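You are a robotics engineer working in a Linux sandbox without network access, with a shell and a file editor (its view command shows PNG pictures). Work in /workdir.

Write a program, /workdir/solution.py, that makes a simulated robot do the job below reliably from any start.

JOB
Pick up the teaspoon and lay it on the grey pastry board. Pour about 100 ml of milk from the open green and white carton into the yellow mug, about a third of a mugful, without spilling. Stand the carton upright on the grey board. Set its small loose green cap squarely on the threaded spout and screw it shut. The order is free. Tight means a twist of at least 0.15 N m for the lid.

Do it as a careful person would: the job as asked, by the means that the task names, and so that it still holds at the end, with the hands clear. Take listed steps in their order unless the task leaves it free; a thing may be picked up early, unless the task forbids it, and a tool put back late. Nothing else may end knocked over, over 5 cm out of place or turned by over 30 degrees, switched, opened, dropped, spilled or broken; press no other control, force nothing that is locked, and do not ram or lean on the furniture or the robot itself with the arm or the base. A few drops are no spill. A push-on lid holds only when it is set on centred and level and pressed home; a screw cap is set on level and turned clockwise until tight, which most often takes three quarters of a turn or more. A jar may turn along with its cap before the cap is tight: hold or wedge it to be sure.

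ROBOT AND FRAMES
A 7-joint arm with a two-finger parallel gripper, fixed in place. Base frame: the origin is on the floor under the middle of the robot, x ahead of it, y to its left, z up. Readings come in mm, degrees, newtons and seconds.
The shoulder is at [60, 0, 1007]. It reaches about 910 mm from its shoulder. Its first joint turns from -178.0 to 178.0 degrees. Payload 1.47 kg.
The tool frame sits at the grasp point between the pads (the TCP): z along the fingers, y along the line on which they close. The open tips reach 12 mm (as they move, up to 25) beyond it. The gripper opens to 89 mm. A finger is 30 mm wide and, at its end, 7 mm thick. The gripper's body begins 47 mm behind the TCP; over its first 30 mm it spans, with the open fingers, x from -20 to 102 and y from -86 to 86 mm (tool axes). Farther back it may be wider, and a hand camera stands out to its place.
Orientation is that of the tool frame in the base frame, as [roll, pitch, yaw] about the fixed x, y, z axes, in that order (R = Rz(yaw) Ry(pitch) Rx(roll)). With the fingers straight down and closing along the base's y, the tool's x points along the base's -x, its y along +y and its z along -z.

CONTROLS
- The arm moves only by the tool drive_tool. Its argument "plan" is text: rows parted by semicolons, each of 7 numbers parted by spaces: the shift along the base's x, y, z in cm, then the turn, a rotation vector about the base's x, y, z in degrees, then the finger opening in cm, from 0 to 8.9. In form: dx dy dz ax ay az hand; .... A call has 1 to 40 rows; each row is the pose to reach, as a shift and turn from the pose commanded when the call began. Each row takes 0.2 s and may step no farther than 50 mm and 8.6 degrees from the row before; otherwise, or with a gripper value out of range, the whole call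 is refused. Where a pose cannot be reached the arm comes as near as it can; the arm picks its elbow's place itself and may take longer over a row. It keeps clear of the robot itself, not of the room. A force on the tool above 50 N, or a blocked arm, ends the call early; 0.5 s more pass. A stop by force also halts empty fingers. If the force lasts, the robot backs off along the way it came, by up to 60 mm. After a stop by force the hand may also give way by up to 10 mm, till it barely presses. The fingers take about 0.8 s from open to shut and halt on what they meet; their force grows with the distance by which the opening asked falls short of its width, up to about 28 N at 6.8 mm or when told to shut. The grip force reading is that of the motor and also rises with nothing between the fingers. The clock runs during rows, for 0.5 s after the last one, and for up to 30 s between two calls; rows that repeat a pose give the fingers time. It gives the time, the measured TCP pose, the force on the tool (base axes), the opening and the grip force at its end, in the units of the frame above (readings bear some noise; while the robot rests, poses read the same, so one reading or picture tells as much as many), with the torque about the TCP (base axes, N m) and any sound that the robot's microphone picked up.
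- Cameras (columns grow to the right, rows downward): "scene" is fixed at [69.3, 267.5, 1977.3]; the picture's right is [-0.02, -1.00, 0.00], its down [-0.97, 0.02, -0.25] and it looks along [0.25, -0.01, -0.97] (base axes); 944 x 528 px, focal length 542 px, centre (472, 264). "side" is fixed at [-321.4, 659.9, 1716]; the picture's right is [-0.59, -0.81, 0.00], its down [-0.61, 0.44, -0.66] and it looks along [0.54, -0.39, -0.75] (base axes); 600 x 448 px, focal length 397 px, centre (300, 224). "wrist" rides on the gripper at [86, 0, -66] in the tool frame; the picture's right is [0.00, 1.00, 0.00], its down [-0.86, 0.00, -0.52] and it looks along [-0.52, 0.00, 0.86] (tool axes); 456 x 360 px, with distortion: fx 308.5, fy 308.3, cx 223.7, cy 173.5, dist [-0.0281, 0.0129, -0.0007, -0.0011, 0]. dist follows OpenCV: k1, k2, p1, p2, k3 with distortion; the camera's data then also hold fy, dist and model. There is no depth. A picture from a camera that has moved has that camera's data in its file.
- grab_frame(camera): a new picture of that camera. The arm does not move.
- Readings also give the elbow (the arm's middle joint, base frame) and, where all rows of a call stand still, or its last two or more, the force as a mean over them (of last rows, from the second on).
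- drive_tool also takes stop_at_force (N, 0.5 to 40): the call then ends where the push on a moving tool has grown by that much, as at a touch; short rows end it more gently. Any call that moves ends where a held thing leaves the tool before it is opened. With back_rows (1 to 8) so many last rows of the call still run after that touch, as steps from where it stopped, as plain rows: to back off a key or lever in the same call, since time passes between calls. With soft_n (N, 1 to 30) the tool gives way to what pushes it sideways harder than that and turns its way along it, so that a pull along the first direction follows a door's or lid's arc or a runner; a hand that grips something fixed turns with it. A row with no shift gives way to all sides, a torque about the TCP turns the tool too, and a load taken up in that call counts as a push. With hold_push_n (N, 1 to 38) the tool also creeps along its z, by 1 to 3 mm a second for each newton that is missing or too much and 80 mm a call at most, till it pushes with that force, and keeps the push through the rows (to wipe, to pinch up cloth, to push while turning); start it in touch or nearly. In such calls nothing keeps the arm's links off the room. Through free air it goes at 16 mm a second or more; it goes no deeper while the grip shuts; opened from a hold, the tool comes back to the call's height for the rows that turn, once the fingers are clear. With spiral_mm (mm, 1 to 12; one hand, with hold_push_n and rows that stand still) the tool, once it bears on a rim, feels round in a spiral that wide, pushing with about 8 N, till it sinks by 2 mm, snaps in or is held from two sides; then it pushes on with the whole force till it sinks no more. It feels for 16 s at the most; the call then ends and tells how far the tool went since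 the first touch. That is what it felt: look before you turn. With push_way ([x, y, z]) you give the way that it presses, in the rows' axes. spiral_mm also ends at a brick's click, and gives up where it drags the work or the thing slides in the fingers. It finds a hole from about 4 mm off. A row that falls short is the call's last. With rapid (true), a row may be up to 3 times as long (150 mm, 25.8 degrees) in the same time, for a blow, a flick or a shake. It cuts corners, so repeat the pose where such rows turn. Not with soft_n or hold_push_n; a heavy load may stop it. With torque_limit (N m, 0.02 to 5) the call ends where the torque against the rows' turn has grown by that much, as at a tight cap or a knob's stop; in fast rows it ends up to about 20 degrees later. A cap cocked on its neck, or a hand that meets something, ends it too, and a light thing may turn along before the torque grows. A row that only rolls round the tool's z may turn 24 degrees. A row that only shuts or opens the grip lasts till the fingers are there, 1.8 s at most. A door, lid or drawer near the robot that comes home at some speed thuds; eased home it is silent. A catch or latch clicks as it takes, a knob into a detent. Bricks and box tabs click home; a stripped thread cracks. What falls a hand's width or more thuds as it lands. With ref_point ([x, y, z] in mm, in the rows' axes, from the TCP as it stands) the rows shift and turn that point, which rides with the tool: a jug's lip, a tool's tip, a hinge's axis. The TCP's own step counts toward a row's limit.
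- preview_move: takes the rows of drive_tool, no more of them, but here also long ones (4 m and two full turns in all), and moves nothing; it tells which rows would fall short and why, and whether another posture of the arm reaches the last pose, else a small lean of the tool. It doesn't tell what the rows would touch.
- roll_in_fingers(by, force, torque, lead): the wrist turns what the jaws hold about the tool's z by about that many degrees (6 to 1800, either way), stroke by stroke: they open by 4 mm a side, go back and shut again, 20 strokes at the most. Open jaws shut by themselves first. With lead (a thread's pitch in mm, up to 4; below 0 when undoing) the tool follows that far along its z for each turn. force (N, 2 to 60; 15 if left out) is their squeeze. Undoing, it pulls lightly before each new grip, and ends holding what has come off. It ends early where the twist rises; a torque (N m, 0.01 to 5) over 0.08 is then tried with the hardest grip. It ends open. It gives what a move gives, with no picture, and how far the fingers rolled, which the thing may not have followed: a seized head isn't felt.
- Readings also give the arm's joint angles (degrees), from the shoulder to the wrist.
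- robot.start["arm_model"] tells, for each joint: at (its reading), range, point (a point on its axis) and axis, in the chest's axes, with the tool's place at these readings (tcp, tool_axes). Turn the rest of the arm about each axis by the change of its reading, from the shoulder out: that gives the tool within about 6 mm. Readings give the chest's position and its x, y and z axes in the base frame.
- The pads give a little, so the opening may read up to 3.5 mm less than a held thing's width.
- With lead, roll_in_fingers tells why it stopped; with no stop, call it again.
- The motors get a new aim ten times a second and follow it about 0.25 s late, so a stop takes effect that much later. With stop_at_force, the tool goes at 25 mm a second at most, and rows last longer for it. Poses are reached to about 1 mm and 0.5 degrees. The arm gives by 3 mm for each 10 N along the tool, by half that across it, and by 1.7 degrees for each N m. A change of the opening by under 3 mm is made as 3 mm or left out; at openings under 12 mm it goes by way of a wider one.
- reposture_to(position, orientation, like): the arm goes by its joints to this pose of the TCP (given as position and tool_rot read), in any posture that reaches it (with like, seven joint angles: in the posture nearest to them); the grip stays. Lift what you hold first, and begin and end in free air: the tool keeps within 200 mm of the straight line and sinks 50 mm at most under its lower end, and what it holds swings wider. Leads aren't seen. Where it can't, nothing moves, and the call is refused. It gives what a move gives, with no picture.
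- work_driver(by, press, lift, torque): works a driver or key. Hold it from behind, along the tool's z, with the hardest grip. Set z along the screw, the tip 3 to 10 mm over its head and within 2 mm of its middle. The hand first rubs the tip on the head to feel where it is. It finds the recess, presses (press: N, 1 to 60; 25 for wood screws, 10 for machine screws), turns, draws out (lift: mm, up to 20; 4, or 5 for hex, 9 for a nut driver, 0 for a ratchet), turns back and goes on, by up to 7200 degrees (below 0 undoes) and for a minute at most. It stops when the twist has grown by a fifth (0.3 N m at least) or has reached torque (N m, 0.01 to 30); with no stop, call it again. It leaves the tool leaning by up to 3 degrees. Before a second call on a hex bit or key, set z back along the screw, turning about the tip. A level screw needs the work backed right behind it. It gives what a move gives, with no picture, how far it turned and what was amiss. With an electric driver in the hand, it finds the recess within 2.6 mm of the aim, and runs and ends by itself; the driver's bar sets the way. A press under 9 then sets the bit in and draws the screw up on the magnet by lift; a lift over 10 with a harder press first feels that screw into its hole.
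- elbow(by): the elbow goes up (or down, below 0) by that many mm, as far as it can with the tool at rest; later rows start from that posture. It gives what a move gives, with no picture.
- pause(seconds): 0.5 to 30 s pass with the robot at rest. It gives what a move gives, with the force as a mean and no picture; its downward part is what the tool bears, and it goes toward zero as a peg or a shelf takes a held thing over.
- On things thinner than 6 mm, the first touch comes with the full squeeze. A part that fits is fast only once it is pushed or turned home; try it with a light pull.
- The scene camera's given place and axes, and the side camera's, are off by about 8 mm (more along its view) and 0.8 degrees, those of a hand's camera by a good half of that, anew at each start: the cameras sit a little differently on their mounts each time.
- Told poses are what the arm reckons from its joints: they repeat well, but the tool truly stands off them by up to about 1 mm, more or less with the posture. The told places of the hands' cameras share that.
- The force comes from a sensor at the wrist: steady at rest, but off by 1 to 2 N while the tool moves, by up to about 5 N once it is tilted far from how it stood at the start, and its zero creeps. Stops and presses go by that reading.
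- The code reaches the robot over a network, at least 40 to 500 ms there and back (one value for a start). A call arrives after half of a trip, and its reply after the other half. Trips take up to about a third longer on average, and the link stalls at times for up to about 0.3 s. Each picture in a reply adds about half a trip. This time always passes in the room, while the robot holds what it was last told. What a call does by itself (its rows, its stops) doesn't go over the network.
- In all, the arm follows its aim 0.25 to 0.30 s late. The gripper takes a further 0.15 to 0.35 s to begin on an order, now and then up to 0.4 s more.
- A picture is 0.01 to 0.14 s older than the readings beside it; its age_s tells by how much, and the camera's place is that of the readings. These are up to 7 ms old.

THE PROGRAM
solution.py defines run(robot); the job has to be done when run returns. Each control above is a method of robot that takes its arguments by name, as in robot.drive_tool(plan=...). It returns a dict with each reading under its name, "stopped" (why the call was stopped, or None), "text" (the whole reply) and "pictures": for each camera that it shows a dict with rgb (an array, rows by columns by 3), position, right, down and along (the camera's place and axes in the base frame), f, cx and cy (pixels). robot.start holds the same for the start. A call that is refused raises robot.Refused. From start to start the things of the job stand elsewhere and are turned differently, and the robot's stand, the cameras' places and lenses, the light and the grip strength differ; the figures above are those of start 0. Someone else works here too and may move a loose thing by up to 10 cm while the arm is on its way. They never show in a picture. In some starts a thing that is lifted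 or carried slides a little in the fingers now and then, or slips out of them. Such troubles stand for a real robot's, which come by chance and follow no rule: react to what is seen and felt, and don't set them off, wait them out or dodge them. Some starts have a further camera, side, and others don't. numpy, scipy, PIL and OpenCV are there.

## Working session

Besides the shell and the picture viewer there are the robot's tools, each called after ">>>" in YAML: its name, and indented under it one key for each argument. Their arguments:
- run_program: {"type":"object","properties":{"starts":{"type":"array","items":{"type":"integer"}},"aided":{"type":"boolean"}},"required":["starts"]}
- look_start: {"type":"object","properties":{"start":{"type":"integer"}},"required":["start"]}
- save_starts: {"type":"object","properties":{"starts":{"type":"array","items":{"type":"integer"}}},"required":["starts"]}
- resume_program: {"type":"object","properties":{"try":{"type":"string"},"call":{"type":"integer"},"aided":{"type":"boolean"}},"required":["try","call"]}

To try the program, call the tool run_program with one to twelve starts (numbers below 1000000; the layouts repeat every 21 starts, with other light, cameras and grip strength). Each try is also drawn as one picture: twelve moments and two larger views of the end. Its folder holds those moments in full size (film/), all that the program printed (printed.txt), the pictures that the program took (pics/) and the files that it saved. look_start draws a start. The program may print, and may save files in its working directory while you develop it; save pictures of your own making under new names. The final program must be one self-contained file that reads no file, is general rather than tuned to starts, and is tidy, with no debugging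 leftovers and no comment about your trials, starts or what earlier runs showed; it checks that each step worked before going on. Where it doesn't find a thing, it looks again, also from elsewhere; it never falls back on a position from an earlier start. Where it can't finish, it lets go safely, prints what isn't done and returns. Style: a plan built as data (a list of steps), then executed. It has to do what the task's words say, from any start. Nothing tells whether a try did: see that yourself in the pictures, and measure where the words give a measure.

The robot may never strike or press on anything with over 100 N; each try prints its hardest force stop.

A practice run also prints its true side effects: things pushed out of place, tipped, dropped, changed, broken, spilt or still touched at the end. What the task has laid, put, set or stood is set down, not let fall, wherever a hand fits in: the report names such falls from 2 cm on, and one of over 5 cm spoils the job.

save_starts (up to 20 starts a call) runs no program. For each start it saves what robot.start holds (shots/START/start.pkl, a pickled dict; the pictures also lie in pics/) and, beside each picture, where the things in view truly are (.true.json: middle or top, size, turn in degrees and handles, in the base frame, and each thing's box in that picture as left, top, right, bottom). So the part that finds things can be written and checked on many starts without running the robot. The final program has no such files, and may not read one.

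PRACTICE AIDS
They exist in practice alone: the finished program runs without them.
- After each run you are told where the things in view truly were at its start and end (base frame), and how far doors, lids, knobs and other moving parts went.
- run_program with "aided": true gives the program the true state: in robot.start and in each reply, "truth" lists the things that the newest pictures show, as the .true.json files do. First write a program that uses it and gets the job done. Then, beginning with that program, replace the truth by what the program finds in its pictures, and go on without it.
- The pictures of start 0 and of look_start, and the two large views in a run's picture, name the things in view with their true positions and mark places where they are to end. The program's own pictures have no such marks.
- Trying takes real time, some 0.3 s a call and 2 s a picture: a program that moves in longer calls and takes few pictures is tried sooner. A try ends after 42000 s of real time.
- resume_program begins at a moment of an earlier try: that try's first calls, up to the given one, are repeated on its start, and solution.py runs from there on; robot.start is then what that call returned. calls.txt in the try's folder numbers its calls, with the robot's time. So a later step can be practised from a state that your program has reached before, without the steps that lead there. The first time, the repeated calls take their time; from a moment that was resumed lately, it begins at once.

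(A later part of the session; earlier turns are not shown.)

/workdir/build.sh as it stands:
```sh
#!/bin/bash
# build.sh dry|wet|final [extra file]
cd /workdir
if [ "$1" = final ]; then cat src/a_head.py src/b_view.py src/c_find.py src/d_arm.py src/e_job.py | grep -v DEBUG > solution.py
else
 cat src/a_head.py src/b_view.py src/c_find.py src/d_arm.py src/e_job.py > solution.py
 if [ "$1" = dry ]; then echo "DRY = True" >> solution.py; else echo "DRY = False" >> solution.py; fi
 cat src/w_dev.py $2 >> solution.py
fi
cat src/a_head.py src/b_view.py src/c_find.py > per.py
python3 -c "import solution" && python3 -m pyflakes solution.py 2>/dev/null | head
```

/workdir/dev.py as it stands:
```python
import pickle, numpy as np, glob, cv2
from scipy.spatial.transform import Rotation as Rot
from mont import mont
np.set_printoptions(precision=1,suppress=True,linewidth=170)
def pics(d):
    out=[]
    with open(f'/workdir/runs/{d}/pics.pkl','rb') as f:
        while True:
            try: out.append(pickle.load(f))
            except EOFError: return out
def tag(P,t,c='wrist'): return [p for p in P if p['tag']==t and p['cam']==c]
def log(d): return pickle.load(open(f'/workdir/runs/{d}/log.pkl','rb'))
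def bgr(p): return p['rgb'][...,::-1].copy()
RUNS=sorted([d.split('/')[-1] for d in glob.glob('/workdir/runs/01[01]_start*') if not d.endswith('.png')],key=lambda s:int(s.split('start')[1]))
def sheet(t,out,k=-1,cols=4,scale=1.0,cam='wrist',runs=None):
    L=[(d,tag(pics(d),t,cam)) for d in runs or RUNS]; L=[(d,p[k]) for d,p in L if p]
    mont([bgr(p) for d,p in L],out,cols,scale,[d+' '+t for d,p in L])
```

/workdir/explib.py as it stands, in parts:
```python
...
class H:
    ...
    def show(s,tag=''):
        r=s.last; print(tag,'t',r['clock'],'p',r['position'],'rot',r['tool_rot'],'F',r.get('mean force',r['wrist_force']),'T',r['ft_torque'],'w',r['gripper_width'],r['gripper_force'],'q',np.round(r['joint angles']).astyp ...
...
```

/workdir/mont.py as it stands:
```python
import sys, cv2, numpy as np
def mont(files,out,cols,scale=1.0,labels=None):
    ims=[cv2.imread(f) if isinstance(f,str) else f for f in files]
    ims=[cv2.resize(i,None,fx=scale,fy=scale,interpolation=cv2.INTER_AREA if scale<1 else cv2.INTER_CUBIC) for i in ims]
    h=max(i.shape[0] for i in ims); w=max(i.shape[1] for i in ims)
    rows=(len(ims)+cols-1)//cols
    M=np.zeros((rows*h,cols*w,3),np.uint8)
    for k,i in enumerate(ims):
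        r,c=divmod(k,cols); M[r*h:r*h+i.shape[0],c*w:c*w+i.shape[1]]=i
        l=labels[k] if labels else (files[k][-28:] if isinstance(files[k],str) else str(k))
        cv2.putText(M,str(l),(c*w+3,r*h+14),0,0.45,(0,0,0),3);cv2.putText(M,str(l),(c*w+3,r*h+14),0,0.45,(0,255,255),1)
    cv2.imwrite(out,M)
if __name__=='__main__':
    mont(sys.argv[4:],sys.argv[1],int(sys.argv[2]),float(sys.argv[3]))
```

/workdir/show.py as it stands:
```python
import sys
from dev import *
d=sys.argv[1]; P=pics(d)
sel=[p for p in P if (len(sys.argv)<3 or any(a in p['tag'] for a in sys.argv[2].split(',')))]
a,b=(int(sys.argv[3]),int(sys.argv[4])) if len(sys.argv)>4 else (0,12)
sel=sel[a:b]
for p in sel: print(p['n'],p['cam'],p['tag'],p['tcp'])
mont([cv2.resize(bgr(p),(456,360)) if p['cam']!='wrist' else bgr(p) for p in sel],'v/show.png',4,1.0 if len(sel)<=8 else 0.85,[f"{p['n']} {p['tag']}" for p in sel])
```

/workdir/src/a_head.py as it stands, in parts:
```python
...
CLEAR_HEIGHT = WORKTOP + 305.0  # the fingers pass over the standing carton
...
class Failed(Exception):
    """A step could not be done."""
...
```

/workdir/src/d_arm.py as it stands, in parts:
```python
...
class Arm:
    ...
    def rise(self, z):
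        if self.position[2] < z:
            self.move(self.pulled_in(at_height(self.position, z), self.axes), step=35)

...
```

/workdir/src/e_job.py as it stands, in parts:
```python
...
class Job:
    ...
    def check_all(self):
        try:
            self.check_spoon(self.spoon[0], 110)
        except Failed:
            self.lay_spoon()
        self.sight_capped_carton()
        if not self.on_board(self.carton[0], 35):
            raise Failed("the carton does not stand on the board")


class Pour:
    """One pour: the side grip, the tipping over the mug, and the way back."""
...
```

```bash
cd /workdir
cat > lg.py <<'EOF'
import sys
from dev import *
def fmt(d):
    if isinstance(d,tuple): return '('+' '.join(x if isinstance(x,str) else ('%.2f'%x if np.ndim(x)==0 and x is not None else str(x)) for x in d)+')'
    return '%.2f'%d
L=log(sys.argv[1]); flt=sys.argv[2]; 
T={}
for l in L:
    r=l['r']
    for t in r.get('truth') or []: T[t['name']]=t
    if (flt[0].isdigit() and int(flt)<=l['n']<=int(sys.argv[3])) or (not flt[0].isdigit() and any(a in l['stack'] for a in flt.split(','))):
        s=''
        if 'position' in r:
            s='%s F%s tz%.2f w%.1f J7 %.0f'%(np.array(r['position']),np.array(r['wrist_force']),r['ft_torque'][2],r['gripper_width'],r['joint angles'][6])
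            if r['stopped']: s+=' STOP '+r['stopped'][11:45]
            if 'lid' in T and 'milk carton' in T and ('cap' in l['stack']):
                a,b=T['lid'],T['milk carton']; s+=' | cap-box %s t%d box %s y%d t%d rel %d'%(np.array(a['centre'])-b['centre'],a['tilt'],b['centre'][:2],b['yaw'],b['tilt'],(b['yaw']-a['yaw'])%360)
        print(l['n'],'<'.join(l['stack'].split('<')[:3])[:44],s,' '.join(fmt(d) for d in l['debug'][-3:]))
EOF
python3 lg.py 014_start0 112 143
```

```text
112 move<pick_up_cap<set_cap_on [436.9 127.9 886.1] F[-0.1 -0.1  0.4] tz0.01 w44.5 J7 35 | cap-box [ 150. -236. -118.] t0 box [288.0, 363.0] y65 t0 rel 110 -0.70 (0.97 1.00)
113 move<pick_up_cap<set_cap_on [437.4 127.4 870.7] F[-0.2  0.   0.1] tz0.00 w44.5 J7 34 | cap-box [ 150. -236. -118.] t0 box [288.0, 363.0] y65 t0 rel 110 
114 hold_still<grip<pick_up_cap [437.4 127.4 870.8] F[-0.4  0.   0.1] tz0.00 w26.9 J7 34 | cap-box [ 150. -236. -117.] t0 box [288.0, 363.0] y65 t0 rel 110 
115 lift_small<pick_up_cap<set_cap_on [437.5 127.2 916.1] F[-0.2  0.2 -0.2] tz-0.01 w26.9 J7 36 | cap-box [ 150. -236.  -72.] t0 box [288.0, 363.0] y65 t0 rel 110 
116 move<rise<travel [ 437.8  127.6 1150. ] F[-0.2 -0.1  0. ] tz0.00 w26.9 J7 36 | cap-box [ 151. -236.  162.] t0 box [288.0, 363.0] y65 t0 rel 110 
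117 move<travel<spout_foot [ 286.9  362.5 1155. ] F[-0.2 -0.2 -0.2] tz0.01 w26.9 J7 20 | cap-box [  0.   0. 167.] t0 box [288.0, 363.0] y65 t0 rel 58 
118 move<centre_from_both_sides<spout_foot [ 288.   362.3 1154.7] F[-0.1 -0.1 -0.1] tz0.00 w26.9 J7 25 | cap-box [  1.   0. 166.] t0 box [288.0, 363.0] y65 t0 rel 63 
119 view<centre_from_both_sides<spout_foot  
120 move<centre_from_both_sides<spout_foot [ 287.6  363.  1155.1] F[-0.4  0.1  0. ] tz0.00 w26.9 J7 -154 | cap-box [ -1.   0. 167.] t0 box [288.0, 363.0] y65 t0 rel 243 0.75 (0.92 1.00)
121 view<centre_from_both_sides<spout_foot  
122 move<set_cap_on<screw_cap [ 286.9  362.3 1124.3] F[-0.1  0.   0.2] tz0.01 w26.9 J7 -153 | cap-box [ -2.  -1. 136.] t0 box [288.0, 363.0] y65 t0 rel 243 0.68 (1.00 0.98)
123 lower_to_touch<set_cap_on<screw_cap [ 287.3  362.2 1110.9] F[-0.6 -0.1  0.5] tz0.01 w26.9 J7 -153 STOP row 10: the force on the tool chan | cap-box [ -1.  -1. 123.] t0 box [288.0, 363.0] y65 t0 rel 243 
124 hold_still<set_cap_on<screw_cap [ 288.1  362.7 1110.8] F[-0.8 -0.9  8.8] tz-0.05 w26.9 J7 -154 | cap-box [ -1.  -1. 121.] t1 box [289.0, 363.0] y65 t0 rel 242 
125 twist<set_cap_on<screw_cap [ 287.8  363.3 1104.7] F[-1.5 -1.1  7.4] tz0.00 w26.9 J7 -6 | cap-box [  1.   1. 116.] t0 box [287.0, 363.0] y64 t1 rel 31 
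126 hold_still<grip<let_go [ 287.5  363.3 1104.7] F[0.1 0.  0.1] tz0.00 w45.1 J7 -6 | cap-box [  0.   0. 116.] t0 box [287.0, 362.0] y64 t0 rel 31 
127 move<rise<let_go [ 288.7  362.6 1145.2] F[-0.3  0.   0. ] tz0.00 w45.1 J7 -5 | cap-box [  0.   0. 116.] t0 box [287.0, 362.0] y64 t0 rel 31 
128 move<travel<look [ 266.8  330.  1154.3] F[-0.6 -1.  -1.1] tz0.00 w88.8 J7 -3 | cap-box [  0.   0. 116.] t0 box [287.0, 362.0] y64 t0 rel 31 
129 look<sight_capped_carton<grip_cap_on_spout  
130 move<grip_cap_on_spout<tighten_cap [ 287.1  363.5 1140.5] F[-0.2  0.   0.3] tz0.00 w45.1 J7 -98 | cap-box [  0.   0. 116.] t0 box [287.0, 362.0] y64 t0 rel 31 0.78 (0.85 1.00)
131 move<grip_cap_on_spout<tighten_cap [ 288.3  362.9 1105.2] F[0.  0.1 0.2] tz0.00 w45.1 J7 -98 | cap-box [  0.   0. 116.] t0 box [287.0, 362.0] y64 t0 rel 31 
132 hold_still<grip<grip_cap_on_spout [ 288.3  362.8 1105.2] F[-0.3 -0.3  0.3] tz0.01 w26.9 J7 -98 | cap-box [  0.   0. 116.] t0 box [287.0, 363.0] y64 t0 rel 31 
133 hold_still<tighten_cap<screw_cap [ 288.6  363.9 1104.9] F[-1.8 -3.2 25.2] tz0.03 w27.2 J7 -98 | cap-box [  1.   1. 116.] t0 box [287.0, 364.0] y64 t1 rel 31 
134 twist<tighten_cap<screw_cap [ 290.   364.3 1102.5] F[-0.3 -0.4  0.7] tz-0.01 w26.9 J7 56 STOP row 32: the torque grew by the amo | cap-box [  0.   0. 115.] t0 box [291.0, 365.0] y31 t0 rel 154 
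135 hold_still<grip<let_go [ 290.   364.2 1102.5] F[-0.1  0.   0. ] tz0.00 w45.1 J7 56 | cap-box [  0.   0. 115.] t0 box [291.0, 365.0] y31 t0 rel 154 
136 move<rise<let_go [ 290.3  364.9 1149.3] F[ 0.1  0.  -0.2] tz0.00 w45.1 J7 56 | cap-box [  0.   0. 115.] t0 box [291.0, 365.0] y31 t0 rel 154 
137 move<rise<let_go [ 290.7  364.6 1151. ] F[-0.4 -0.3  0.1] tz-0.01 w45.1 J7 56 
138 move<travel<look [ 142.6  500.8 1149.4] F[-0.1 -1.1 -0.5] tz0.01 w88.5 J7 -2 
139 move<travel<look [143.2 500.5 985.3] F[-0.1 -0.9 -0.6] tz0.01 w88.5 J7 -2 
140 look<sight_spoon<check_spoon  
141 move<rise<travel [ 143.2  500.2 1150.6] F[-0.2 -0.9 -0.5] tz-0.02 w88.5 J7 -2 | cap-box [  0.   0. 115.] t0 box [291.0, 365.0] y31 t0 rel 154 (spoon 0.81)
142 move<travel<look [ 266.9  330.2 1153.9] F[-0.8 -1.  -0.9] tz-0.02 w88.5 J7 4 | cap-box [  0.   0. 115.] t0 box [291.0, 365.0] y31 t0 rel 154 
143 look<sight_capped_carton<check_all  
```

View /workdir/runs/014_start0/film.png

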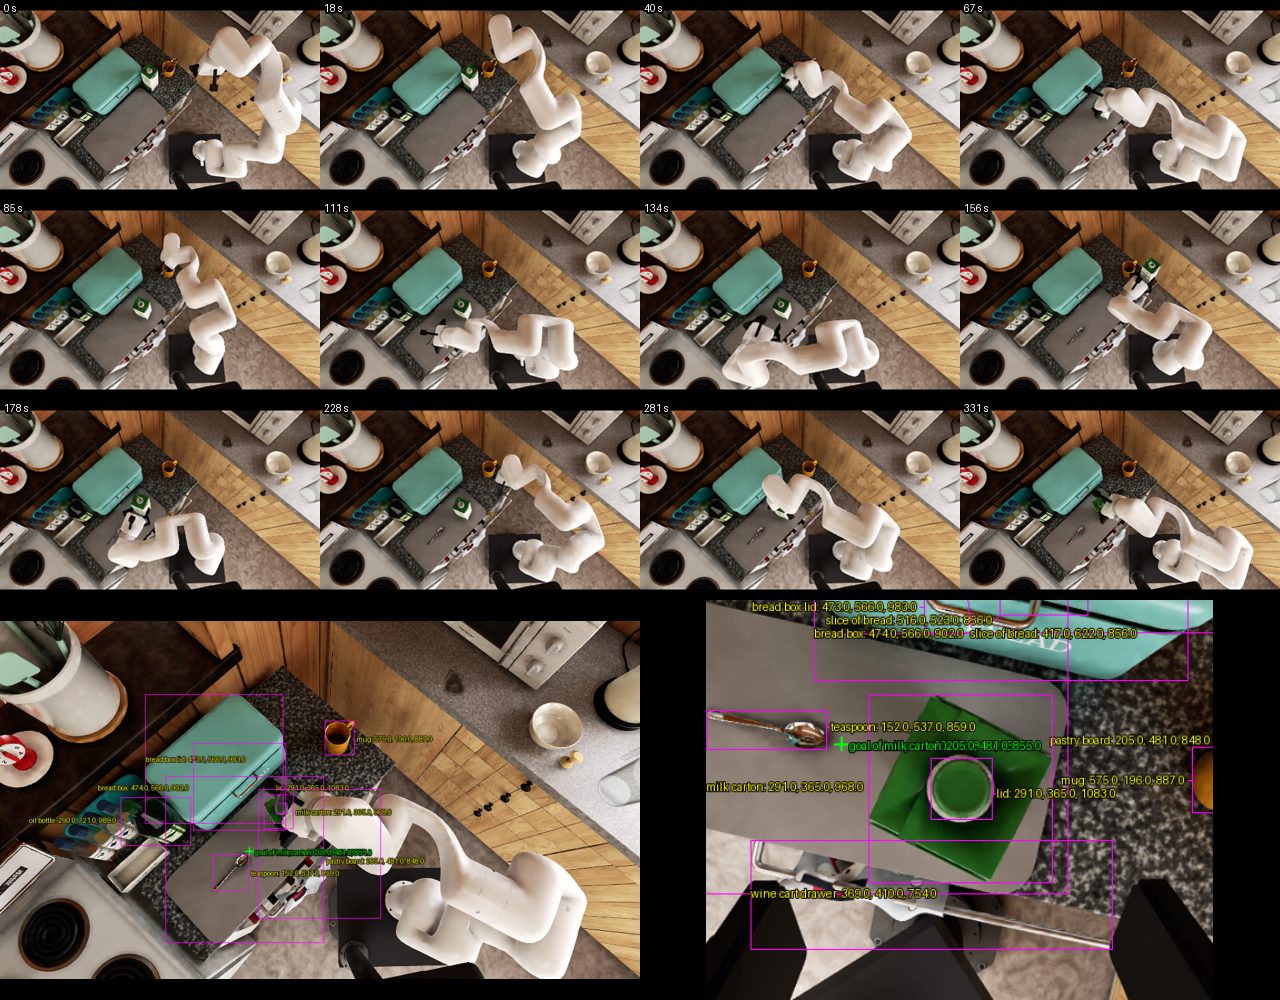

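```bash
cd /workdir; python3 - <<'EOF'
def sub(f,a,b,cnt=1):
    s=open(f).read(); assert s.count(a)==cnt,(f,a,s.count(a)); open(f,'w').write(s.replace(a,b))
E='src/e_job.py'
sub(E,'''            raise Failed("the carton does not stand on the board")

''','''            raise Failed("the carton does not stand on the board")
        self.arm.rise(CLEAR_HEIGHT + 90)

''')
EOF
cat > patch.py <<'EOF'
A,B,C,D,E=['/workdir/src/'+n for n in ('a_head.py','b_view.py','c_find.py','d_arm.py','e_job.py')]
def sub(f,a,b,cnt=1):
    s=open(f).read(); assert s.count(a)==cnt,(f,a,s.count(a)); open(f,'w').write(s.replace(a,b))
def between(f,a,b,new):
    s=open(f).read(); assert s.count(a)==1,(a,s.count(a)); i=s.index(a); j=s.index(b,i+1); open(f,'w').write(s[:i]+new+s[j:])
EOF
./build.sh dry
```

```text
(no output)
```

>>> run_program:
  starts: [1,2,3,4,5,6,7,8,9,10,11,13]
  aided: true

```text
start 1: the program ran to its end; ended at 370 s after 143 calls; force stops 0; side effects: none; picture: runs/015_start1/film.png
truly, at the start (base frame, mm): teaspoon middle [597.0, 174.0, 935.0], turned -45.0 degrees; pastry board middle [240.0, 446.0, 848.0], turned -45.0 degrees; milk carton middle [426.0, 197.0, 961.0], turned -62.0 degrees; mug middle [611.0, 160.0, 887.0], turned -45.0 degrees
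truly, at the end (base frame, mm): teaspoon middle [193.0, 503.0, 859.0], turned -47.0 degrees; pastry board middle [240.0, 446.0, 848.0], turned -45.0 degrees; milk carton middle [329.0, 326.0, 968.0], turned -114.0 degrees; mug middle [611.0, 160.0, 887.0], turned -45.0 degrees; lid middle [329.0, 326.0, 1083.0], turned -38.0 degrees; bread box lid middle [509.0, 530.0, 983.0], turned to -0.0 degrees (shut 0.0, open 92.0)
truly, parts that move: bread box lid turns from 0 (shut) to 92 (open) degrees: -0 at the start, -0 to -0 on the way, -0 at the end; wine cart drawer slides from 0 (shut) to 328 (open) mm: 0 at the start, 0 to 0 on the way, 0 at the end
[3 6s] find the board ok 
[11 28s] survey the worktop ok carton [ 0.7 -0.3] mug [1.1 1.7] 
[29 76s] stand the carton on the board ok carton [-0.2  0.1] mug [1.1 1.7] 
[49 129s] lay the spoon on the board ok carton [-0.2  0.1] mug [ 0.  -0.3] spoon [-0.2  2.1] 
milk in the mug: about 100 ml
   milk [100.   11.9 100. ]
[98 234s] pour the milk ok carton [ 1.2 -0.5] mug [-0.2  0.2] spoon [-0.2  2.1] 
[136 354s] screw the cap on ok carton [ 0.1 -1.2] mug [-0.2  0.2] spoon [0.8 2.1] turned 236
[143 370s] check the result ok carton [ 0.1 -1.2] mug [-0.2  0.2] spoon [-0.6  0.7] turned 236
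all done

start 2: the program ran to its end; ended at 430 s after 182 calls; force stops 0; side effects: none; picture: runs/015_start2/film.png
truly, at the start (base frame, mm): teaspoon middle [597.0, 174.0, 935.0], turned -45.0 degrees; pastry board middle [240.0, 445.0, 848.0], turned -45.0 degrees; milk carton middle [441.0, 192.0, 961.0], turned 117.0 degrees; mug middle [611.0, 160.0, 887.0], turned -45.0 degrees
truly, at the end (base frame, mm): teaspoon middle [191.0, 504.0, 859.0], turned -46.0 degrees; pastry board middle [240.0, 445.0, 848.0], turned -45.0 degrees; milk carton middle [332.0, 325.0, 968.0], turned 62.0 degrees; mug middle [611.0, 160.0, 887.0], turned -45.0 degrees; lid middle [332.0, 325.0, 1083.0], turned -90.0 degrees; bread box lid middle [509.0, 530.0, 983.0], turned to -0.0 degrees (shut 0.0, open 92.0)
truly, parts that move: bread box lid turns from 0 (shut) to 92 (open) degrees: -0 at the start, -0 to -0 on the way, -0 at the end; wine cart drawer slides from 0 (shut) to 328 (open) mm: 0 at the start, 0 to 0 on the way, 0 at the end
[2 5s] find the board ok 
[10 26s] survey the worktop ok carton [-0.8 -1.7] mug [ 1.2 -0.3] 
  stop 17 move<stand_carton stopped in row 7: the held thing left the tool; the commanded pose is now the measured one
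stand the carton on the board: the carton did not come up
[39 89s] stand the carton on the board ok carton [ 0.5 -1.2] mug [ 1.2 -0.3] 
[59 139s] lay the spoon on the board ok carton [ 0.5 -1.2] mug [ 0.3 -2.1] spoon [-1.2  2.8] 
pour the milk: the mug has been moved
milk in the mug: about 100 ml
   milk [100.   2. 100.]
[137 303s] pour the milk ok carton [-1.5 -0.3] mug [ 0.5 -1.4] spoon [-1.2  2.8] 
[175 416s] screw the cap on ok carton [ 0.5 -0.3] mug [ 0.5 -1.4] spoon [-1.2  2.8] turned 264
[182 430s] check the result ok carton [ 0.5 -0.3] mug [ 0.5 -1.4] spoon [-2.5  4.3] turned 264
all done

start 3: the program ran to its end; ended at 336 s after 142 calls; force stops 0; side effects: none; picture: runs/015_start3/film.png
truly, at the start (base frame, mm): teaspoon middle [138.0, -562.0, 935.0], turned -135.0 degrees; pastry board middle [410.0, -205.0, 848.0], turned -135.0 degrees; milk carton middle [136.0, -419.0, 961.0], turned 149.0 degrees; mug middle [125.0, -575.0, 887.0], turned -135.0 degrees; bread box lid middle [495.0, -473.0, 983.0], turned to -0.0 degrees (shut 0.0, open 92.0); oil bottle middle [650.0, -290.0, 989.0], turned -143.0 degrees
truly, at the end (base frame, mm): teaspoon middle [464.0, -156.0, 859.0], turned -136.0 degrees; pastry board middle [410.0, -205.0, 848.0], turned -135.0 degrees; milk carton middle [284.0, -290.0, 968.0], turned 144.0 degrees; mug middle [125.0, -575.0, 887.0], turned -135.0 degrees; lid middle [284.0, -290.0, 1083.0], turned 173.0 degrees; bread box lid middle [495.0, -473.0, 983.0], turned to -0.0 degrees (shut 0.0, open 92.0)
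truly, parts that move: bread box lid turns from 0 (shut) to 92 (open) degrees: -0 at the start, -0 to -0 on the way, -0 at the end; wine cart drawer slides from 0 (shut) to 328 (open) mm: 0 at the start, 0 to 0 on the way, 0 at the end
[3 5s] find the board ok 
[11 25s] survey the worktop ok carton [-0.7  2.3] mug [-1.5  0.5] 
[28 68s] stand the carton on the board ok carton [-0.4  1.2] mug [-1.5  0.5] 
[47 118s] lay the spoon on the board ok carton [-0.4  1.2] mug [-1.3  0.3] spoon [3.2 5.3] 
milk in the mug: about 100 ml
   milk [100.   10.9 100. ]
[96 212s] pour the milk ok carton [0.2 1.1] mug [-1.5  0.8] spoon [3.2 5.3] 
[135 321s] screw the cap on ok carton [-1.3 -0.1] mug [-1.5  0.8] spoon [3.2 4.3] turned 236
[142 336s] check the result ok carton [-1.3 -0.1] mug [-1.5  0.8] spoon [3.2 4.3] turned 236
all done

start 4: the program ran to its end; ended at 348 s after 150 calls; force stops 0; side effects: none; picture: runs/015_start4/film.png
truly, at the start (base frame, mm): teaspoon middle [597.0, 174.0, 935.0], turned -45.0 degrees; pastry board middle [240.0, 445.0, 848.0], turned -45.0 degrees; milk carton middle [682.0, 284.0, 961.0], turned 149.0 degrees; mug middle [611.0, 160.0, 887.0], turned -45.0 degrees; bread box lid middle [509.0, 530.0, 983.0], turned to -0.0 degrees (shut 0.0, open 92.0)
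truly, at the end (base frame, mm): teaspoon middle [198.0, 498.0, 859.0], turned -46.0 degrees; pastry board middle [241.0, 446.0, 848.0], turned -45.0 degrees; milk carton middle [341.0, 329.0, 968.0], turned 23.0 degrees; mug middle [611.0, 160.0, 887.0], turned -45.0 degrees; lid middle [341.0, 329.0, 1083.0], turned 101.0 degrees; bread box lid middle [509.0, 530.0, 983.0], turned to -0.0 degrees (shut 0.0, open 92.0)
truly, parts that move: bread box lid turns from 0 (shut) to 92 (open) degrees: -0 at the start, -0 to -0 on the way, -0 at the end; wine cart drawer slides from 0 (shut) to 328 (open) mm: 0 at the start, 0 to 0 on the way, 0 at the end
[3 6s] find the board ok 
[11 25s] survey the worktop ok carton [ 1.9 -0.7] mug [2.2 0.4] 
[29 68s] stand the carton on the board ok carton [ 0.6 -0.4] mug [2.2 0.4] 
[48 113s] lay the spoon on the board ok carton [ 0.6 -0.4] mug [ 0.9 -0.6] spoon [-0.9  3.7] 
milk in the mug: about 100 ml
   milk [100.  -4. 100.]
[96 201s] pour the milk ok carton [ 1.5 -0.9] mug [ 1.6 -0.6] spoon [-0.9  3.7] 
screw the cap on: the hand did not get where it was sent (out of reach)
[143 335s] screw the cap on ok carton [-4.6 -3.4] mug [ 1.6 -0.6] spoon [-0.9  3.7] turned 437
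[150 348s] check the result ok carton [1.2 0.4] mug [ 1.6 -0.6] spoon [3.  8.3] turned 437
all done

start 5: the program ran to its end; ended at 330 s after 145 calls; force stops 0; side effects: none; picture: runs/015_start5/film.png
truly, at the start (base frame, mm): teaspoon middle [495.0, -350.0, 935.0], turned -90.0 degrees; pastry board middle [435.0, 95.0, 848.0], turned -90.0 degrees; milk carton middle [611.0, -397.0, 961.0], turned -150.0 degrees; mug middle [495.0, -369.0, 887.0], turned -90.0 degrees; lid middle [350.0, -320.0, 850.0], turned -90.0 degrees
truly, at the end (base frame, mm): teaspoon middle [441.0, 166.0, 859.0], turned -90.0 degrees; pastry board middle [435.0, 95.0, 848.0], turned -90.0 degrees; milk carton middle [417.0, -61.0, 968.0], turned -167.0 degrees; mug middle [495.0, -369.0, 887.0], turned -90.0 degrees; lid middle [417.0, -61.0, 1083.0], turned -163.0 degrees; bread box lid middle [685.0, -35.0, 983.0], turned to -0.0 degrees (shut 0.0, open 92.0)
truly, parts that move: bread box lid turns from 0 (shut) to 92 (open) degrees: -0 at the start, -0 to -0 on the way, -0 at the end; wine cart drawer slides from 0 (shut) to 328 (open) mm: 0 at the start, 0 to 0 on the way, 0 at the end
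[3 6s] find the board ok 
[11 25s] survey the worktop ok carton [ 0.7 -0.9] mug [ 1.5 -0.5] 
[31 72s] stand the carton on the board ok carton [ 0.1 -0. ] mug [ 1.5 -0.5] 
[50 118s] lay the spoon on the board ok carton [ 0.1 -0. ] mug [ 0.2 -1.2] spoon [-0.1  0.9] 
milk in the mug: about 100 ml
   milk [100.   88.1 100. ]
[99 206s] pour the milk ok carton [-1.6  6. ] mug [ 0.4 -1. ] spoon [-0.1  0.9] 
[138 315s] screw the cap on ok carton [-1.5 -0.7] mug [ 0.4 -1. ] spoon [-1.1  0.9] turned 263
[145 330s] check the result ok carton [-1.5 -0.7] mug [ 0.4 -1. ] spoon [-1.1  0.9] turned 263
all done

start 6: the program ran to its end; ended at 571 s after 233 calls; force stops 0; side effects: none; picture: runs/015_start6/film.png
truly, at the start (base frame, mm): teaspoon middle [597.0, 174.0, 935.0], turned -45.0 degrees; pastry board middle [240.0, 446.0, 848.0], turned -45.0 degrees; milk carton middle [460.0, 208.0, 961.0], turned 30.0 degrees; mug middle [611.0, 160.0, 887.0], turned -45.0 degrees; lid middle [474.0, 92.0, 850.0], turned -45.0 degrees
truly, at the end (base frame, mm): teaspoon middle [161.0, 518.0, 860.0], turned -39.0 degrees; pastry board middle [240.0, 446.0, 848.0], turned -45.0 degrees; milk carton middle [325.0, 329.0, 968.0], turned 58.0 degrees; mug middle [611.0, 160.0, 887.0], turned -45.0 degrees; bread box lid middle [509.0, 530.0, 983.0], turned to -0.0 degrees (shut 0.0, open 92.0); lid middle [390.0, 474.0, 857.0], turned -68.0 degrees; oil bottle middle [326.0, 685.0, 989.0], turned -53.0 degrees; bread box middle [509.0, 531.0, 902.0], turned -45.0 degrees; slice of bread middle [551.0, 487.0, 856.0]; oil bottle middle [343.0, 777.0, 961.0], turned -45.0 degrees; wine cart drawer middle [404.0, 375.0, 754.0], slid to 0.0 (shut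 0.0, open 328.0); oil bottle middle [313.0, 807.0, 961.0], turned -45.0 degrees
truly, parts that move: bread box lid turns from 0 (shut) to 92 (open) degrees: -0 at the start, -0 to -0 on the way, -0 at the end; wine cart drawer slides from 0 (shut) to 328 (open) mm: 0 at the start, 0 to 0 on the way, 0 at the end
[3 7s] find the board ok 
[11 30s] survey the worktop ok carton [-0.5  0.4] mug [1.4 0.8] 
[29 74s] stand the carton on the board ok carton [ 0.2 -0.5] mug [1.4 0.8] 
  stop 42 move<travel<lay_spoon stopped in row 9: the held thing left the tool; the commanded pose is now the measured one
  heard 42 move<travel<lay_spoon thud
lay the spoon on the board: the hand did not get where it was sent (stopped in row 9: the held thing left the tool; the commanded pose is now the measured one)
[52 137s] lay the spoon on the board ok carton [ 0.2 -0.5] mug [0.6 0.1] spoon [-5.4  6.8] 
milk in the mug: about 100 ml
   milk [100.   21.8 100. ]
[98 248s] pour the milk ok carton [ 1.6 -1.4] mug [-0.   0.3] spoon [-5.4  6.8] 
  heard 126 hold_still<grip<let_go<set_cap_on<screw_cap thud
screw the cap on: the cap is not on the spout
screw the cap on: the cap is no longer where it was
screw the cap on: the cap is no longer where it was
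screw the cap on: the cap is no longer where it was
screw the cap on: the cap is no longer where it was
screw the cap on: the cap is no longer where it was
[233 571s] screw the cap on FAILED carton [-0.6  0.7] mug [-0.   0.3] spoon [-5.4  6.8] 
not done: screw the cap on; check the result

start 7: the program ran to its end; ended at 308 s after 138 calls; force stops 0; side effects: none; picture: runs/015_start7/film.png
truly, at the start (base frame, mm): teaspoon middle [597.0, 174.0, 935.0], turned -45.0 degrees; pastry board middle [240.0, 445.0, 848.0], turned -45.0 degrees; milk carton middle [439.0, 172.0, 961.0], turned -120.0 degrees; mug middle [611.0, 160.0, 887.0], turned -45.0 degrees; lid middle [474.0, 92.0, 850.0], turned -45.0 degrees
truly, at the end (base frame, mm): teaspoon middle [193.0, 504.0, 859.0], turned -46.0 degrees; pastry board middle [241.0, 446.0, 848.0], turned -45.0 degrees; milk carton middle [334.0, 330.0, 968.0], turned -129.0 degrees; mug middle [611.0, 160.0, 887.0], turned -45.0 degrees; lid middle [334.0, 330.0, 1083.0], turned -109.0 degrees; bread box lid middle [509.0, 530.0, 983.0], turned to -0.0 degrees (shut 0.0, open 92.0)
truly, parts that move: bread box lid turns from 0 (shut) to 92 (open) degrees: -0 at the start, -0 to -0 on the way, -0 at the end; wine cart drawer slides from 0 (shut) to 328 (open) mm: 0 at the start, 0 to 0 on the way, 0 at the end
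[3 6s] find the board ok 
[11 24s] survey the worktop ok carton [ 0.4 -0.7] mug [ 0.9 -0.9] 
[29 58s] stand the carton on the board ok carton [ 1.4 -0.8] mug [ 0.9 -0.9] 
[48 103s] lay the spoon on the board ok carton [ 1.4 -0.8] mug [ 0.3 -1.6] spoon [-1.  -0.3] 
milk in the mug: about 100 ml
   milk [100.   14.8 100. ]
[94 191s] pour the milk ok carton [-2.1  0.2] mug [ 0.7 -0.5] spoon [-1.  -0.3] 
[131 294s] screw the cap on ok carton [-3.4 -3.9] mug [ 0.7 -0.5] spoon [-1.  -0.3] turned 292
[138 308s] check the result ok carton [ 0.4 -0.4] mug [ 0.7 -0.5] spoon [-0.9  2.5] turned 292
all done

start 8: the program ran to its end; ended at 357 s after 142 calls; force stops 0; side effects: none; picture: runs/015_start8/film.png
truly, at the start (base frame, mm): teaspoon middle [633.0, 209.0, 935.0], turned -45.0 degrees; pastry board middle [276.0, 481.0, 848.0], turned -45.0 degrees; milk carton middle [479.0, 218.0, 961.0], turned 151.0 degrees; mug middle [646.0, 196.0, 887.0], turned -45.0 degrees
truly, at the end (base frame, mm): teaspoon middle [228.0, 538.0, 859.0], turned -46.0 degrees; pastry board middle [276.0, 481.0, 848.0], turned -45.0 degrees; milk carton middle [364.0, 364.0, 968.0], turned 56.0 degrees; mug middle [646.0, 196.0, 887.0], turned -45.0 degrees; lid middle [364.0, 364.0, 1083.0], turned -90.0 degrees; bread box lid middle [544.0, 566.0, 983.0], turned to -0.0 degrees (shut 0.0, open 92.0)
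truly, parts that move: bread box lid turns from 0 (shut) to 92 (open) degrees: -0 at the start, -0 to -0 on the way, -0 at the end; wine cart drawer slides from 0 (shut) to 328 (open) mm: 0 at the start, 0 to 0 on the way, 0 at the end
[3 6s] find the board ok 
[11 27s] survey the worktop ok carton [-0.2  0.8] mug [2.3 0.3] 
[30 75s] stand the carton on the board ok carton [-0.2  0.6] mug [2.3 0.3] 
[49 125s] lay the spoon on the board ok carton [-0.2  0.6] mug [ 0.4 -0.3] spoon [-3.7  0.9] 
milk in the mug: about 100 ml
   milk [100.  -15.8 100. ]
[97 228s] pour the milk ok carton [-1.5  1.4] mug [ 0.4 -0.3] spoon [-3.7  0.9] 
[135 342s] screw the cap on ok carton [-0.8 -2.4] mug [ 0.4 -0.3] spoon [-3.7  0.9] turned 268
[142 357s] check the result ok carton [0.1 0.6] mug [ 0.4 -0.3] spoon [-0.8 -1.9] turned 268
all done

start 9: the program ran to its end; ended at 307 s after 140 calls; force stops 0; side effects: none; picture: runs/015_start9/film.png
truly, at the start (base frame, mm): teaspoon middle [597.0, 174.0, 935.0], turned -45.0 degrees; pastry board middle [240.0, 446.0, 848.0], turned -45.0 degrees; milk carton middle [453.0, 207.0, 961.0], turned -19.0 degrees; mug middle [611.0, 160.0, 887.0], turned -45.0 degrees
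truly, at the end (base frame, mm): teaspoon middle [201.0, 500.0, 859.0], turned -47.0 degrees; pastry board middle [240.0, 446.0, 848.0], turned -45.0 degrees; milk carton middle [333.0, 321.0, 968.0], turned -118.0 degrees; mug middle [611.0, 160.0, 887.0], turned -45.0 degrees; lid middle [333.0, 321.0, 1083.0], turned -88.0 degrees; bread box lid middle [509.0, 530.0, 983.0], turned to -0.0 degrees (shut 0.0, open 92.0)
truly, parts that move: bread box lid turns from 0 (shut) to 92 (open) degrees: -0 at the start, -0 to -0 on the way, -0 at the end; wine cart drawer slides from 0 (shut) to 328 (open) mm: 0 at the start, 0 to 0 on the way, 0 at the end
[2 4s] find the board ok 
[10 23s] survey the worktop ok carton [-0.9 -1.3] mug [ 0.4 -0.1] 
[28 64s] stand the carton on the board ok carton [ 0.  -2.5] mug [ 0.4 -0.1] 
[48 109s] lay the spoon on the board ok carton [ 0.  -2.5] mug [-1.3 -2.1] spoon [-1.7  0. ] 
milk in the mug: about 100 ml
   milk [100.    6.9 100. ]
[95 192s] pour the milk ok carton [ 0.2 -1.2] mug [-0.2 -1.1] spoon [-1.7  0. ] 
[133 294s] screw the cap on ok carton [-0.6 -1.1] mug [-0.2 -1.1] spoon [-1.7  0. ] turned 261
[140 307s] check the result ok carton [-0.6 -1.1] mug [-0.2 -1.1] spoon [-4.4  3. ] turned 261
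all done

start 10: the program ran to its end; ended at 356 s after 141 calls; force stops 0; side effects: none; picture: runs/015_start10/film.png
truly, at the start (base frame, mm): teaspoon middle [597.0, 174.0, 935.0], turned -45.0 degrees; pastry board middle [240.0, 446.0, 848.0], turned -45.0 degrees; milk carton middle [628.0, 304.0, 961.0], turned 42.0 degrees; mug middle [611.0, 160.0, 887.0], turned -45.0 degrees
truly, at the end (base frame, mm): teaspoon middle [195.0, 503.0, 859.0], turned -46.0 degrees; pastry board middle [240.0, 446.0, 848.0], turned -45.0 degrees; milk carton middle [333.0, 326.0, 968.0], turned 63.0 degrees; mug middle [611.0, 160.0, 887.0], turned -45.0 degrees; lid middle [333.0, 326.0, 1083.0], turned -83.0 degrees; bread box lid middle [509.0, 530.0, 983.0], turned to -0.0 degrees (shut 0.0, open 92.0)
truly, parts that move: bread box lid turns from 0 (shut) to 92 (open) degrees: -0 at the start, -0 to -0 on the way, -0 at the end; wine cart drawer slides from 0 (shut) to 328 (open) mm: 0 at the start, 0 to 0 on the way, 0 at the end
[2 5s] find the board ok 
[10 27s] survey the worktop ok carton [-0.9 -0.5] mug [0.8 0.9] 
[29 72s] stand the carton on the board ok carton [-2.1 -1. ] mug [0.8 0.9] 
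[48 123s] lay the spoon on the board ok carton [-2.1 -1. ] mug [-1.4 -0.2] spoon [0.6 6.2] 
milk in the mug: about 100 ml
   milk [100.   19.8 100. ]
[94 224s] pour the milk ok carton [-2.8  1.2] mug [-0.4  0.2] spoon [0.6 6.2] 
[133 338s] screw the cap on ok carton [-0.6 -0.9] mug [-0.4  0.2] spoon [0.6 5.2] turned 257
[141 356s] check the result ok carton [-0.6 -0.9] mug [-0.4  0.2] spoon [0.4 8. ] turned 257
all done

start 11: the program ran to its end; ended at 330 s after 142 calls; force stops 0; side effects: none; picture: runs/015_start11/film.png
truly, at the start (base frame, mm): teaspoon middle [633.0, 138.0, 935.0], turned -45.0 degrees; pastry board middle [276.0, 410.0, 848.0], turned -45.0 degrees; milk carton middle [473.0, 162.0, 961.0], turned 131.0 degrees; mug middle [646.0, 125.0, 887.0], turned -45.0 degrees
truly, at the end (base frame, mm): teaspoon middle [237.0, 465.0, 859.0], turned -48.0 degrees; pastry board middle [276.0, 410.0, 848.0], turned -45.0 degrees; milk carton middle [366.0, 285.0, 968.0], turned 55.0 degrees; mug middle [646.0, 125.0, 887.0], turned -45.0 degrees; lid middle [366.0, 285.0, 1083.0], turned -91.0 degrees; bread box lid middle [544.0, 495.0, 983.0], turned to -0.0 degrees (shut 0.0, open 92.0)
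truly, parts that move: bread box lid turns from 0 (shut) to 92 (open) degrees: -0 at the start, -0 to -0 on the way, -0 at the end; wine cart drawer slides from 0 (shut) to 328 (open) mm: 0 at the start, 0 to 0 on the way, 0 at the end
[3 6s] find the board ok 
[11 26s] survey the worktop ok carton [-0.8 -1.4] mug [ 0.8 -0.9] 
[30 68s] stand the carton on the board ok carton [-0.5 -1.6] mug [ 0.8 -0.9] 
[50 116s] lay the spoon on the board ok carton [-0.5 -1.6] mug [-1.2 -1.9] spoon [-3.2 -1.3] 
milk in the mug: about 100 ml
   milk [100.   18.8 100. ]
[97 210s] pour the milk ok carton [ 0.6 -0.7] mug [ 0.2 -2.2] spoon [-3.2 -1.3] 
[135 317s] screw the cap on ok carton [-2.2 -3.3] mug [ 0.2 -2.2] spoon [-4.2 -1.3] turned 260
[142 330s] check the result ok carton [-2.2 -3.3] mug [ 0.2 -2.2] spoon [-2.8  0. ] turned 260
all done

start 13: the program ran to its end; ended at 382 s after 159 calls; force stops 0; side effects: none; picture: runs/015_start13/film.png
truly, at the start (base frame, mm): teaspoon middle [597.0, 174.0, 935.0], turned -45.0 degrees; pastry board middle [240.0, 446.0, 848.0], turned -45.0 degrees; milk carton middle [434.0, 197.0, 961.0], turned 115.0 degrees; mug middle [611.0, 160.0, 887.0], turned -45.0 degrees; lid middle [474.0, 92.0, 850.0], turned -45.0 degrees
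truly, at the end (base frame, mm): teaspoon middle [192.0, 504.0, 859.0], turned -45.0 degrees; pastry board middle [241.0, 446.0, 848.0], turned -45.0 degrees; milk carton middle [334.0, 335.0, 968.0], turned 13.0 degrees; mug middle [611.0, 160.0, 887.0], turned -45.0 degrees; lid middle [334.0, 335.0, 1083.0], turned -124.0 degrees; bread box lid middle [509.0, 530.0, 983.0], turned to -0.0 degrees (shut 0.0, open 92.0)
truly, parts that move: bread box lid turns from 0 (shut) to 92 (open) degrees: -0 at the start, -0 to -0 on the way, -0 at the end; wine cart drawer slides from 0 (shut) to 328 (open) mm: 0 at the start, 0 to 0 on the way, 0 at the end
[3 6s] find the board ok 
[11 25s] survey the worktop ok carton [ 1.  -1.2] mug [2.2 0.4] 
[28 65s] stand the carton on the board ok carton [ 1.2 -1.4] mug [2.2 0.4] 
[47 111s] lay the spoon on the board ok carton [ 1.2 -1.4] mug [ 0.5 -1.7] spoon [0.5 1.2] 
milk in the mug: about 100 ml
   milk [100.  -13.9 100. ]
[94 201s] pour the milk ok carton [ 0.8 -0.1] mug [ 1.2 -0.5] spoon [0.5 1.2] 
screw the cap on: the hand did not get where it was sent (out of reach)
screw the cap on: the hand did not get where it was sent (out of reach)
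[152 370s] screw the cap on ok carton [-4.6 -2.6] mug [ 1.2 -0.5] spoon [0.5 0.2] turned 633
[159 382s] check the result ok carton [1.1 0.4] mug [ 1.2 -0.5] spoon [-0.9  1.6] turned 633
all done
```

```bash
cd /workdir; python3 lg.py 015_start6 36 46; python3 lg.py 015_start6 110 130; python3 - <<'EOF'
from dev import *
for l in log('015_start6')[36:46]:
    T={t['name']:t for t in l['r'].get('truth') or []}
    print(l['n'],l['r'].get('clock'),l['r'].get('position'),l['r'].get('gripper_width'),T.get('teaspoon',{}).get('centre'),T.get('teaspoon',{}).get('tilt'))
print(log('015_start6')[41]['kw'])
EOF
```

```text
36 move<lay_spoon [598.  173.1 976.7] F[-0.2 -0.3  0. ] tz0.01 w24.1 J7 -122 0.60
37 move<lay_spoon [598.  174.1 950.4] F[-0.1  0.2  0. ] tz0.01 w24.1 J7 -122 
38 hold_still<grip<lay_spoon [598.  174.1 950.4] F[-0.3  0.2  0.2] tz0.01 w6.7 J7 -122 
39 lift_small<lay_spoon [597.8 173.6 995.8] F[-0.1 -0.2 -0.5] tz0.00 w6.7 J7 -122 
40 move<rise<travel [ 587.9  171.  1149.7] F[-0.3 -0.1 -0.5] tz0.00 w6.7 J7 -122 
41 move<travel<lay_spoon [ 194.   502.4 1149.9] F[-0.3  0.  -0.4] tz0.01 w6.7 J7 -58 
42 move<travel<lay_spoon [193.5 501.6 963.2] F[0.  0.1 0.4] tz0.00 w0.0 J7 -58 STOP row 9: the held thing left the too 
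43 hold_still<grip<release_small [193.4 501.3 963. ] F[0.1 0.2 0.1] tz0.01 w24.1 J7 -58 
44 move<rise<let_go [ 193.7  501.5 1150.3] F[-0.4 -0.3 -0.2] tz0.01 w24.1 J7 -58 
45 move<travel<look [ 560.1  161.3 1150.4] F[-0.1  0.1  0. ] tz0.00 w88.8 J7 4 
46 move<travel<look [ 560.6  162.4 1017.4] F[-0.2  0.   0.2] tz0.01 w88.8 J7 4 
110 move<pick_up_cap<set_cap_on [474.   91.7 915.9] F[-0.2 -0.1 -0.1] tz-0.01 w45.1 J7 29 | cap-box [ 148. -240. -118.] t0 box [326.0, 332.0] y65 t0 rel 110 -0.97 (0.99 0.81)
111 view<pick_up_cap<set_cap_on  
112 move<pick_up_cap<set_cap_on [474.5  91.9 886.1] F[-0.3 -0.3 -0.2] tz0.01 w45.1 J7 28 | cap-box [ 148. -240. -118.] t0 box [326.0, 332.0] y65 t0 rel 110 -0.93 (0.84 0.89)
113 move<pick_up_cap<set_cap_on [474.4  93.1 871. ] F[-0.3 -0.1 -0.2] tz0.00 w45.1 J7 28 | cap-box [ 148. -240. -118.] t0 box [326.0, 332.0] y65 t0 rel 110 
114 hold_still<grip<pick_up_cap [474.5  93.2 871.2] F[-0.5 -0.2 -0.2] tz0.00 w26.6 J7 28 | cap-box [ 148. -239. -117.] t0 box [326.0, 332.0] y65 t0 rel 110 
115 lift_small<pick_up_cap<set_cap_on [474.2  93.2 916.1] F[-0.1 -0.1 -0.3] tz0.00 w26.6 J7 29 | cap-box [ 147. -239.  -73.] t0 box [326.0, 332.0] y65 t0 rel 110 
116 move<rise<travel [ 474.1   93.5 1150.4] F[-0.1 -0.3 -0.2] tz0.00 w26.6 J7 30 | cap-box [ 148. -238.  162.] t0 box [326.0, 332.0] y65 t0 rel 110 
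117 move<travel<spout_foot [ 325.8  332.  1154.1] F[-0.1 -0.2 -0.2] tz0.01 w26.6 J7 20 | cap-box [  0.   0. 166.] t0 box [326.0, 332.0] y65 t0 rel 60 
118 move<centre_from_both_sides<spout_foot [ 326.1  331.  1155.3] F[ 0.  -0.1 -0.5] tz0.00 w26.6 J7 25 | cap-box [  0.  -1. 167.] t0 box [326.0, 332.0] y65 t0 rel 65 
119 view<centre_from_both_sides<spout_foot  
120 move<centre_from_both_sides<spout_foot [ 325.9  330.8 1155.3] F[-0.1 -0.3 -0.3] tz0.00 w26.6 J7 -154 | cap-box [  1.  -1. 167.] t1 box [326.0, 332.0] y65 t0 rel 245 0.73 (0.88 1.00)
121 view<centre_from_both_sides<spout_foot  
122 move<set_cap_on<screw_cap [ 325.8  332.2 1124.5] F[-0.2 -0.5 -0.4] tz0.01 w26.6 J7 -154 | cap-box [  1.   1. 137.] t0 box [326.0, 332.0] y65 t0 rel 244 0.68 (1.00 0.97)
123 lower_to_touch<set_cap_on<screw_cap [ 325.8  332.4 1110.6] F[ 0.  -0.5  0.2] tz0.00 w26.6 J7 -154 STOP row 10: the force on the tool chan | cap-box [  1.   1. 123.] t0 box [326.0, 332.0] y65 t0 rel 244 
124 hold_still<set_cap_on<screw_cap [ 326.   333.3 1110.4] F[-0.4 -1.8  7.1] tz-0.01 w26.6 J7 -154 | cap-box [  2.   2. 122.] t0 box [326.0, 332.0] y65 t0 rel 244 
125 twist<set_cap_on<screw_cap [ 326.3  333.4 1113. ] F[-0.1 -1.5  7.2] tz0.01 w26.6 J7 -6 | cap-box [  1. -10. 122.] t1 box [325.0, 343.0] y62 t5 rel 32 
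126 hold_still<grip<let_go [ 326.2  333.3 1112.6] F[-0.4 -0.3 -0.2] tz0.01 w45.1 J7 -6 | cap-box [  65.  145. -111.] t167 box [325.0, 329.0] y58 t0 rel 126 
127 move<rise<let_go [ 325.9  333.1 1145.3] F[-0.2 -0.4 -0.1] tz0.01 w45.1 J7 -6 | cap-box [  65.  145. -111.] t167 box [325.0, 329.0] y58 t0 rel 126 
128 move<travel<look [ 301.8  302.7 1153.6] F[ 0.1 -0.5 -0.2] tz0.03 w88.8 J7 -2 | cap-box [  65.  145. -111.] t167 box [325.0, 329.0] y58 t0 rel 126 
129 look<sight_capped_carton<grip_cap_on_spout  
130 move<travel<hover_over_carton [ 326.7  334.  1149.9] F[ 0.  -0.3 -0.1] tz0.00 w88.8 J7 -19 | cap-box [  65.  145. -111.] t167 box [325.0, 329.0] y58 t0 rel 126 0.64 (0.93 1.00)
37 94.1 [598.0, 174.1, 950.4] 24.1 [597.0, 174.0, 935.0] 1
38 96.0 [598.0, 174.1, 950.4] 6.7 [597.0, 174.0, 935.0] 2
39 98.2 [597.8, 173.6, 995.8] 6.7 [597.0, 174.0, 980.0] 2
40 100.6 [587.9, 171.0, 1149.7] 6.7 [588.0, 171.0, 1134.0] 2
41 106.5 [194.0, 502.4, 1149.9] 6.7 [194.0, 503.0, 1134.0] 1
42 109.0 [193.5, 501.6, 963.2] 0.0 [161.0, 518.0, 860.0] 176
43 111.1 [193.4, 501.3, 963.0] 24.1 [161.0, 518.0, 860.0] 176
44 113.9 [193.7, 501.5, 1150.3] 24.1 [161.0, 518.0, 860.0] 176
45 120.7 [560.1, 161.3, 1150.4] 88.8 [161.0, 518.0, 860.0] 176
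46 122.9 [560.6, 162.4, 1017.4] 88.8 [161.0, 518.0, 860.0] 176
{'plan': '-0.001 -0.000 -0.463 -0.004 0.004 -0.008 0.000; -0.003 -0.002 -1.813 -0.017 0.017 -0.032 0.000; -0.007 -0.003 -3.941 -0.036 0.037 -0.069 0.000; -0.013 -0.006 -6.676 -0.061 0.063 -0.117 0.000; -0.019 -0.009 -9.795 -0.090 0.092 -0.172 0.000; -0.025 -0.011 -13.045 -0.120 0.123 -0.228 0.000; -0.031 -0.014 -16.164 -0.148 0.152 -0.283 0.000; -0.036 -0.017 -18.899 -0.173 0.178 -0.331 0.000; -0.040 -0.018 -21.027 -0.193 0.198 -0.368 0.000; -0.042 -0.020 -22.377 -0.205 0.211 -0.392 0.000; -0.043 -0.020 -22.840 -0.209 0.215 -0.400 0.000'}
```

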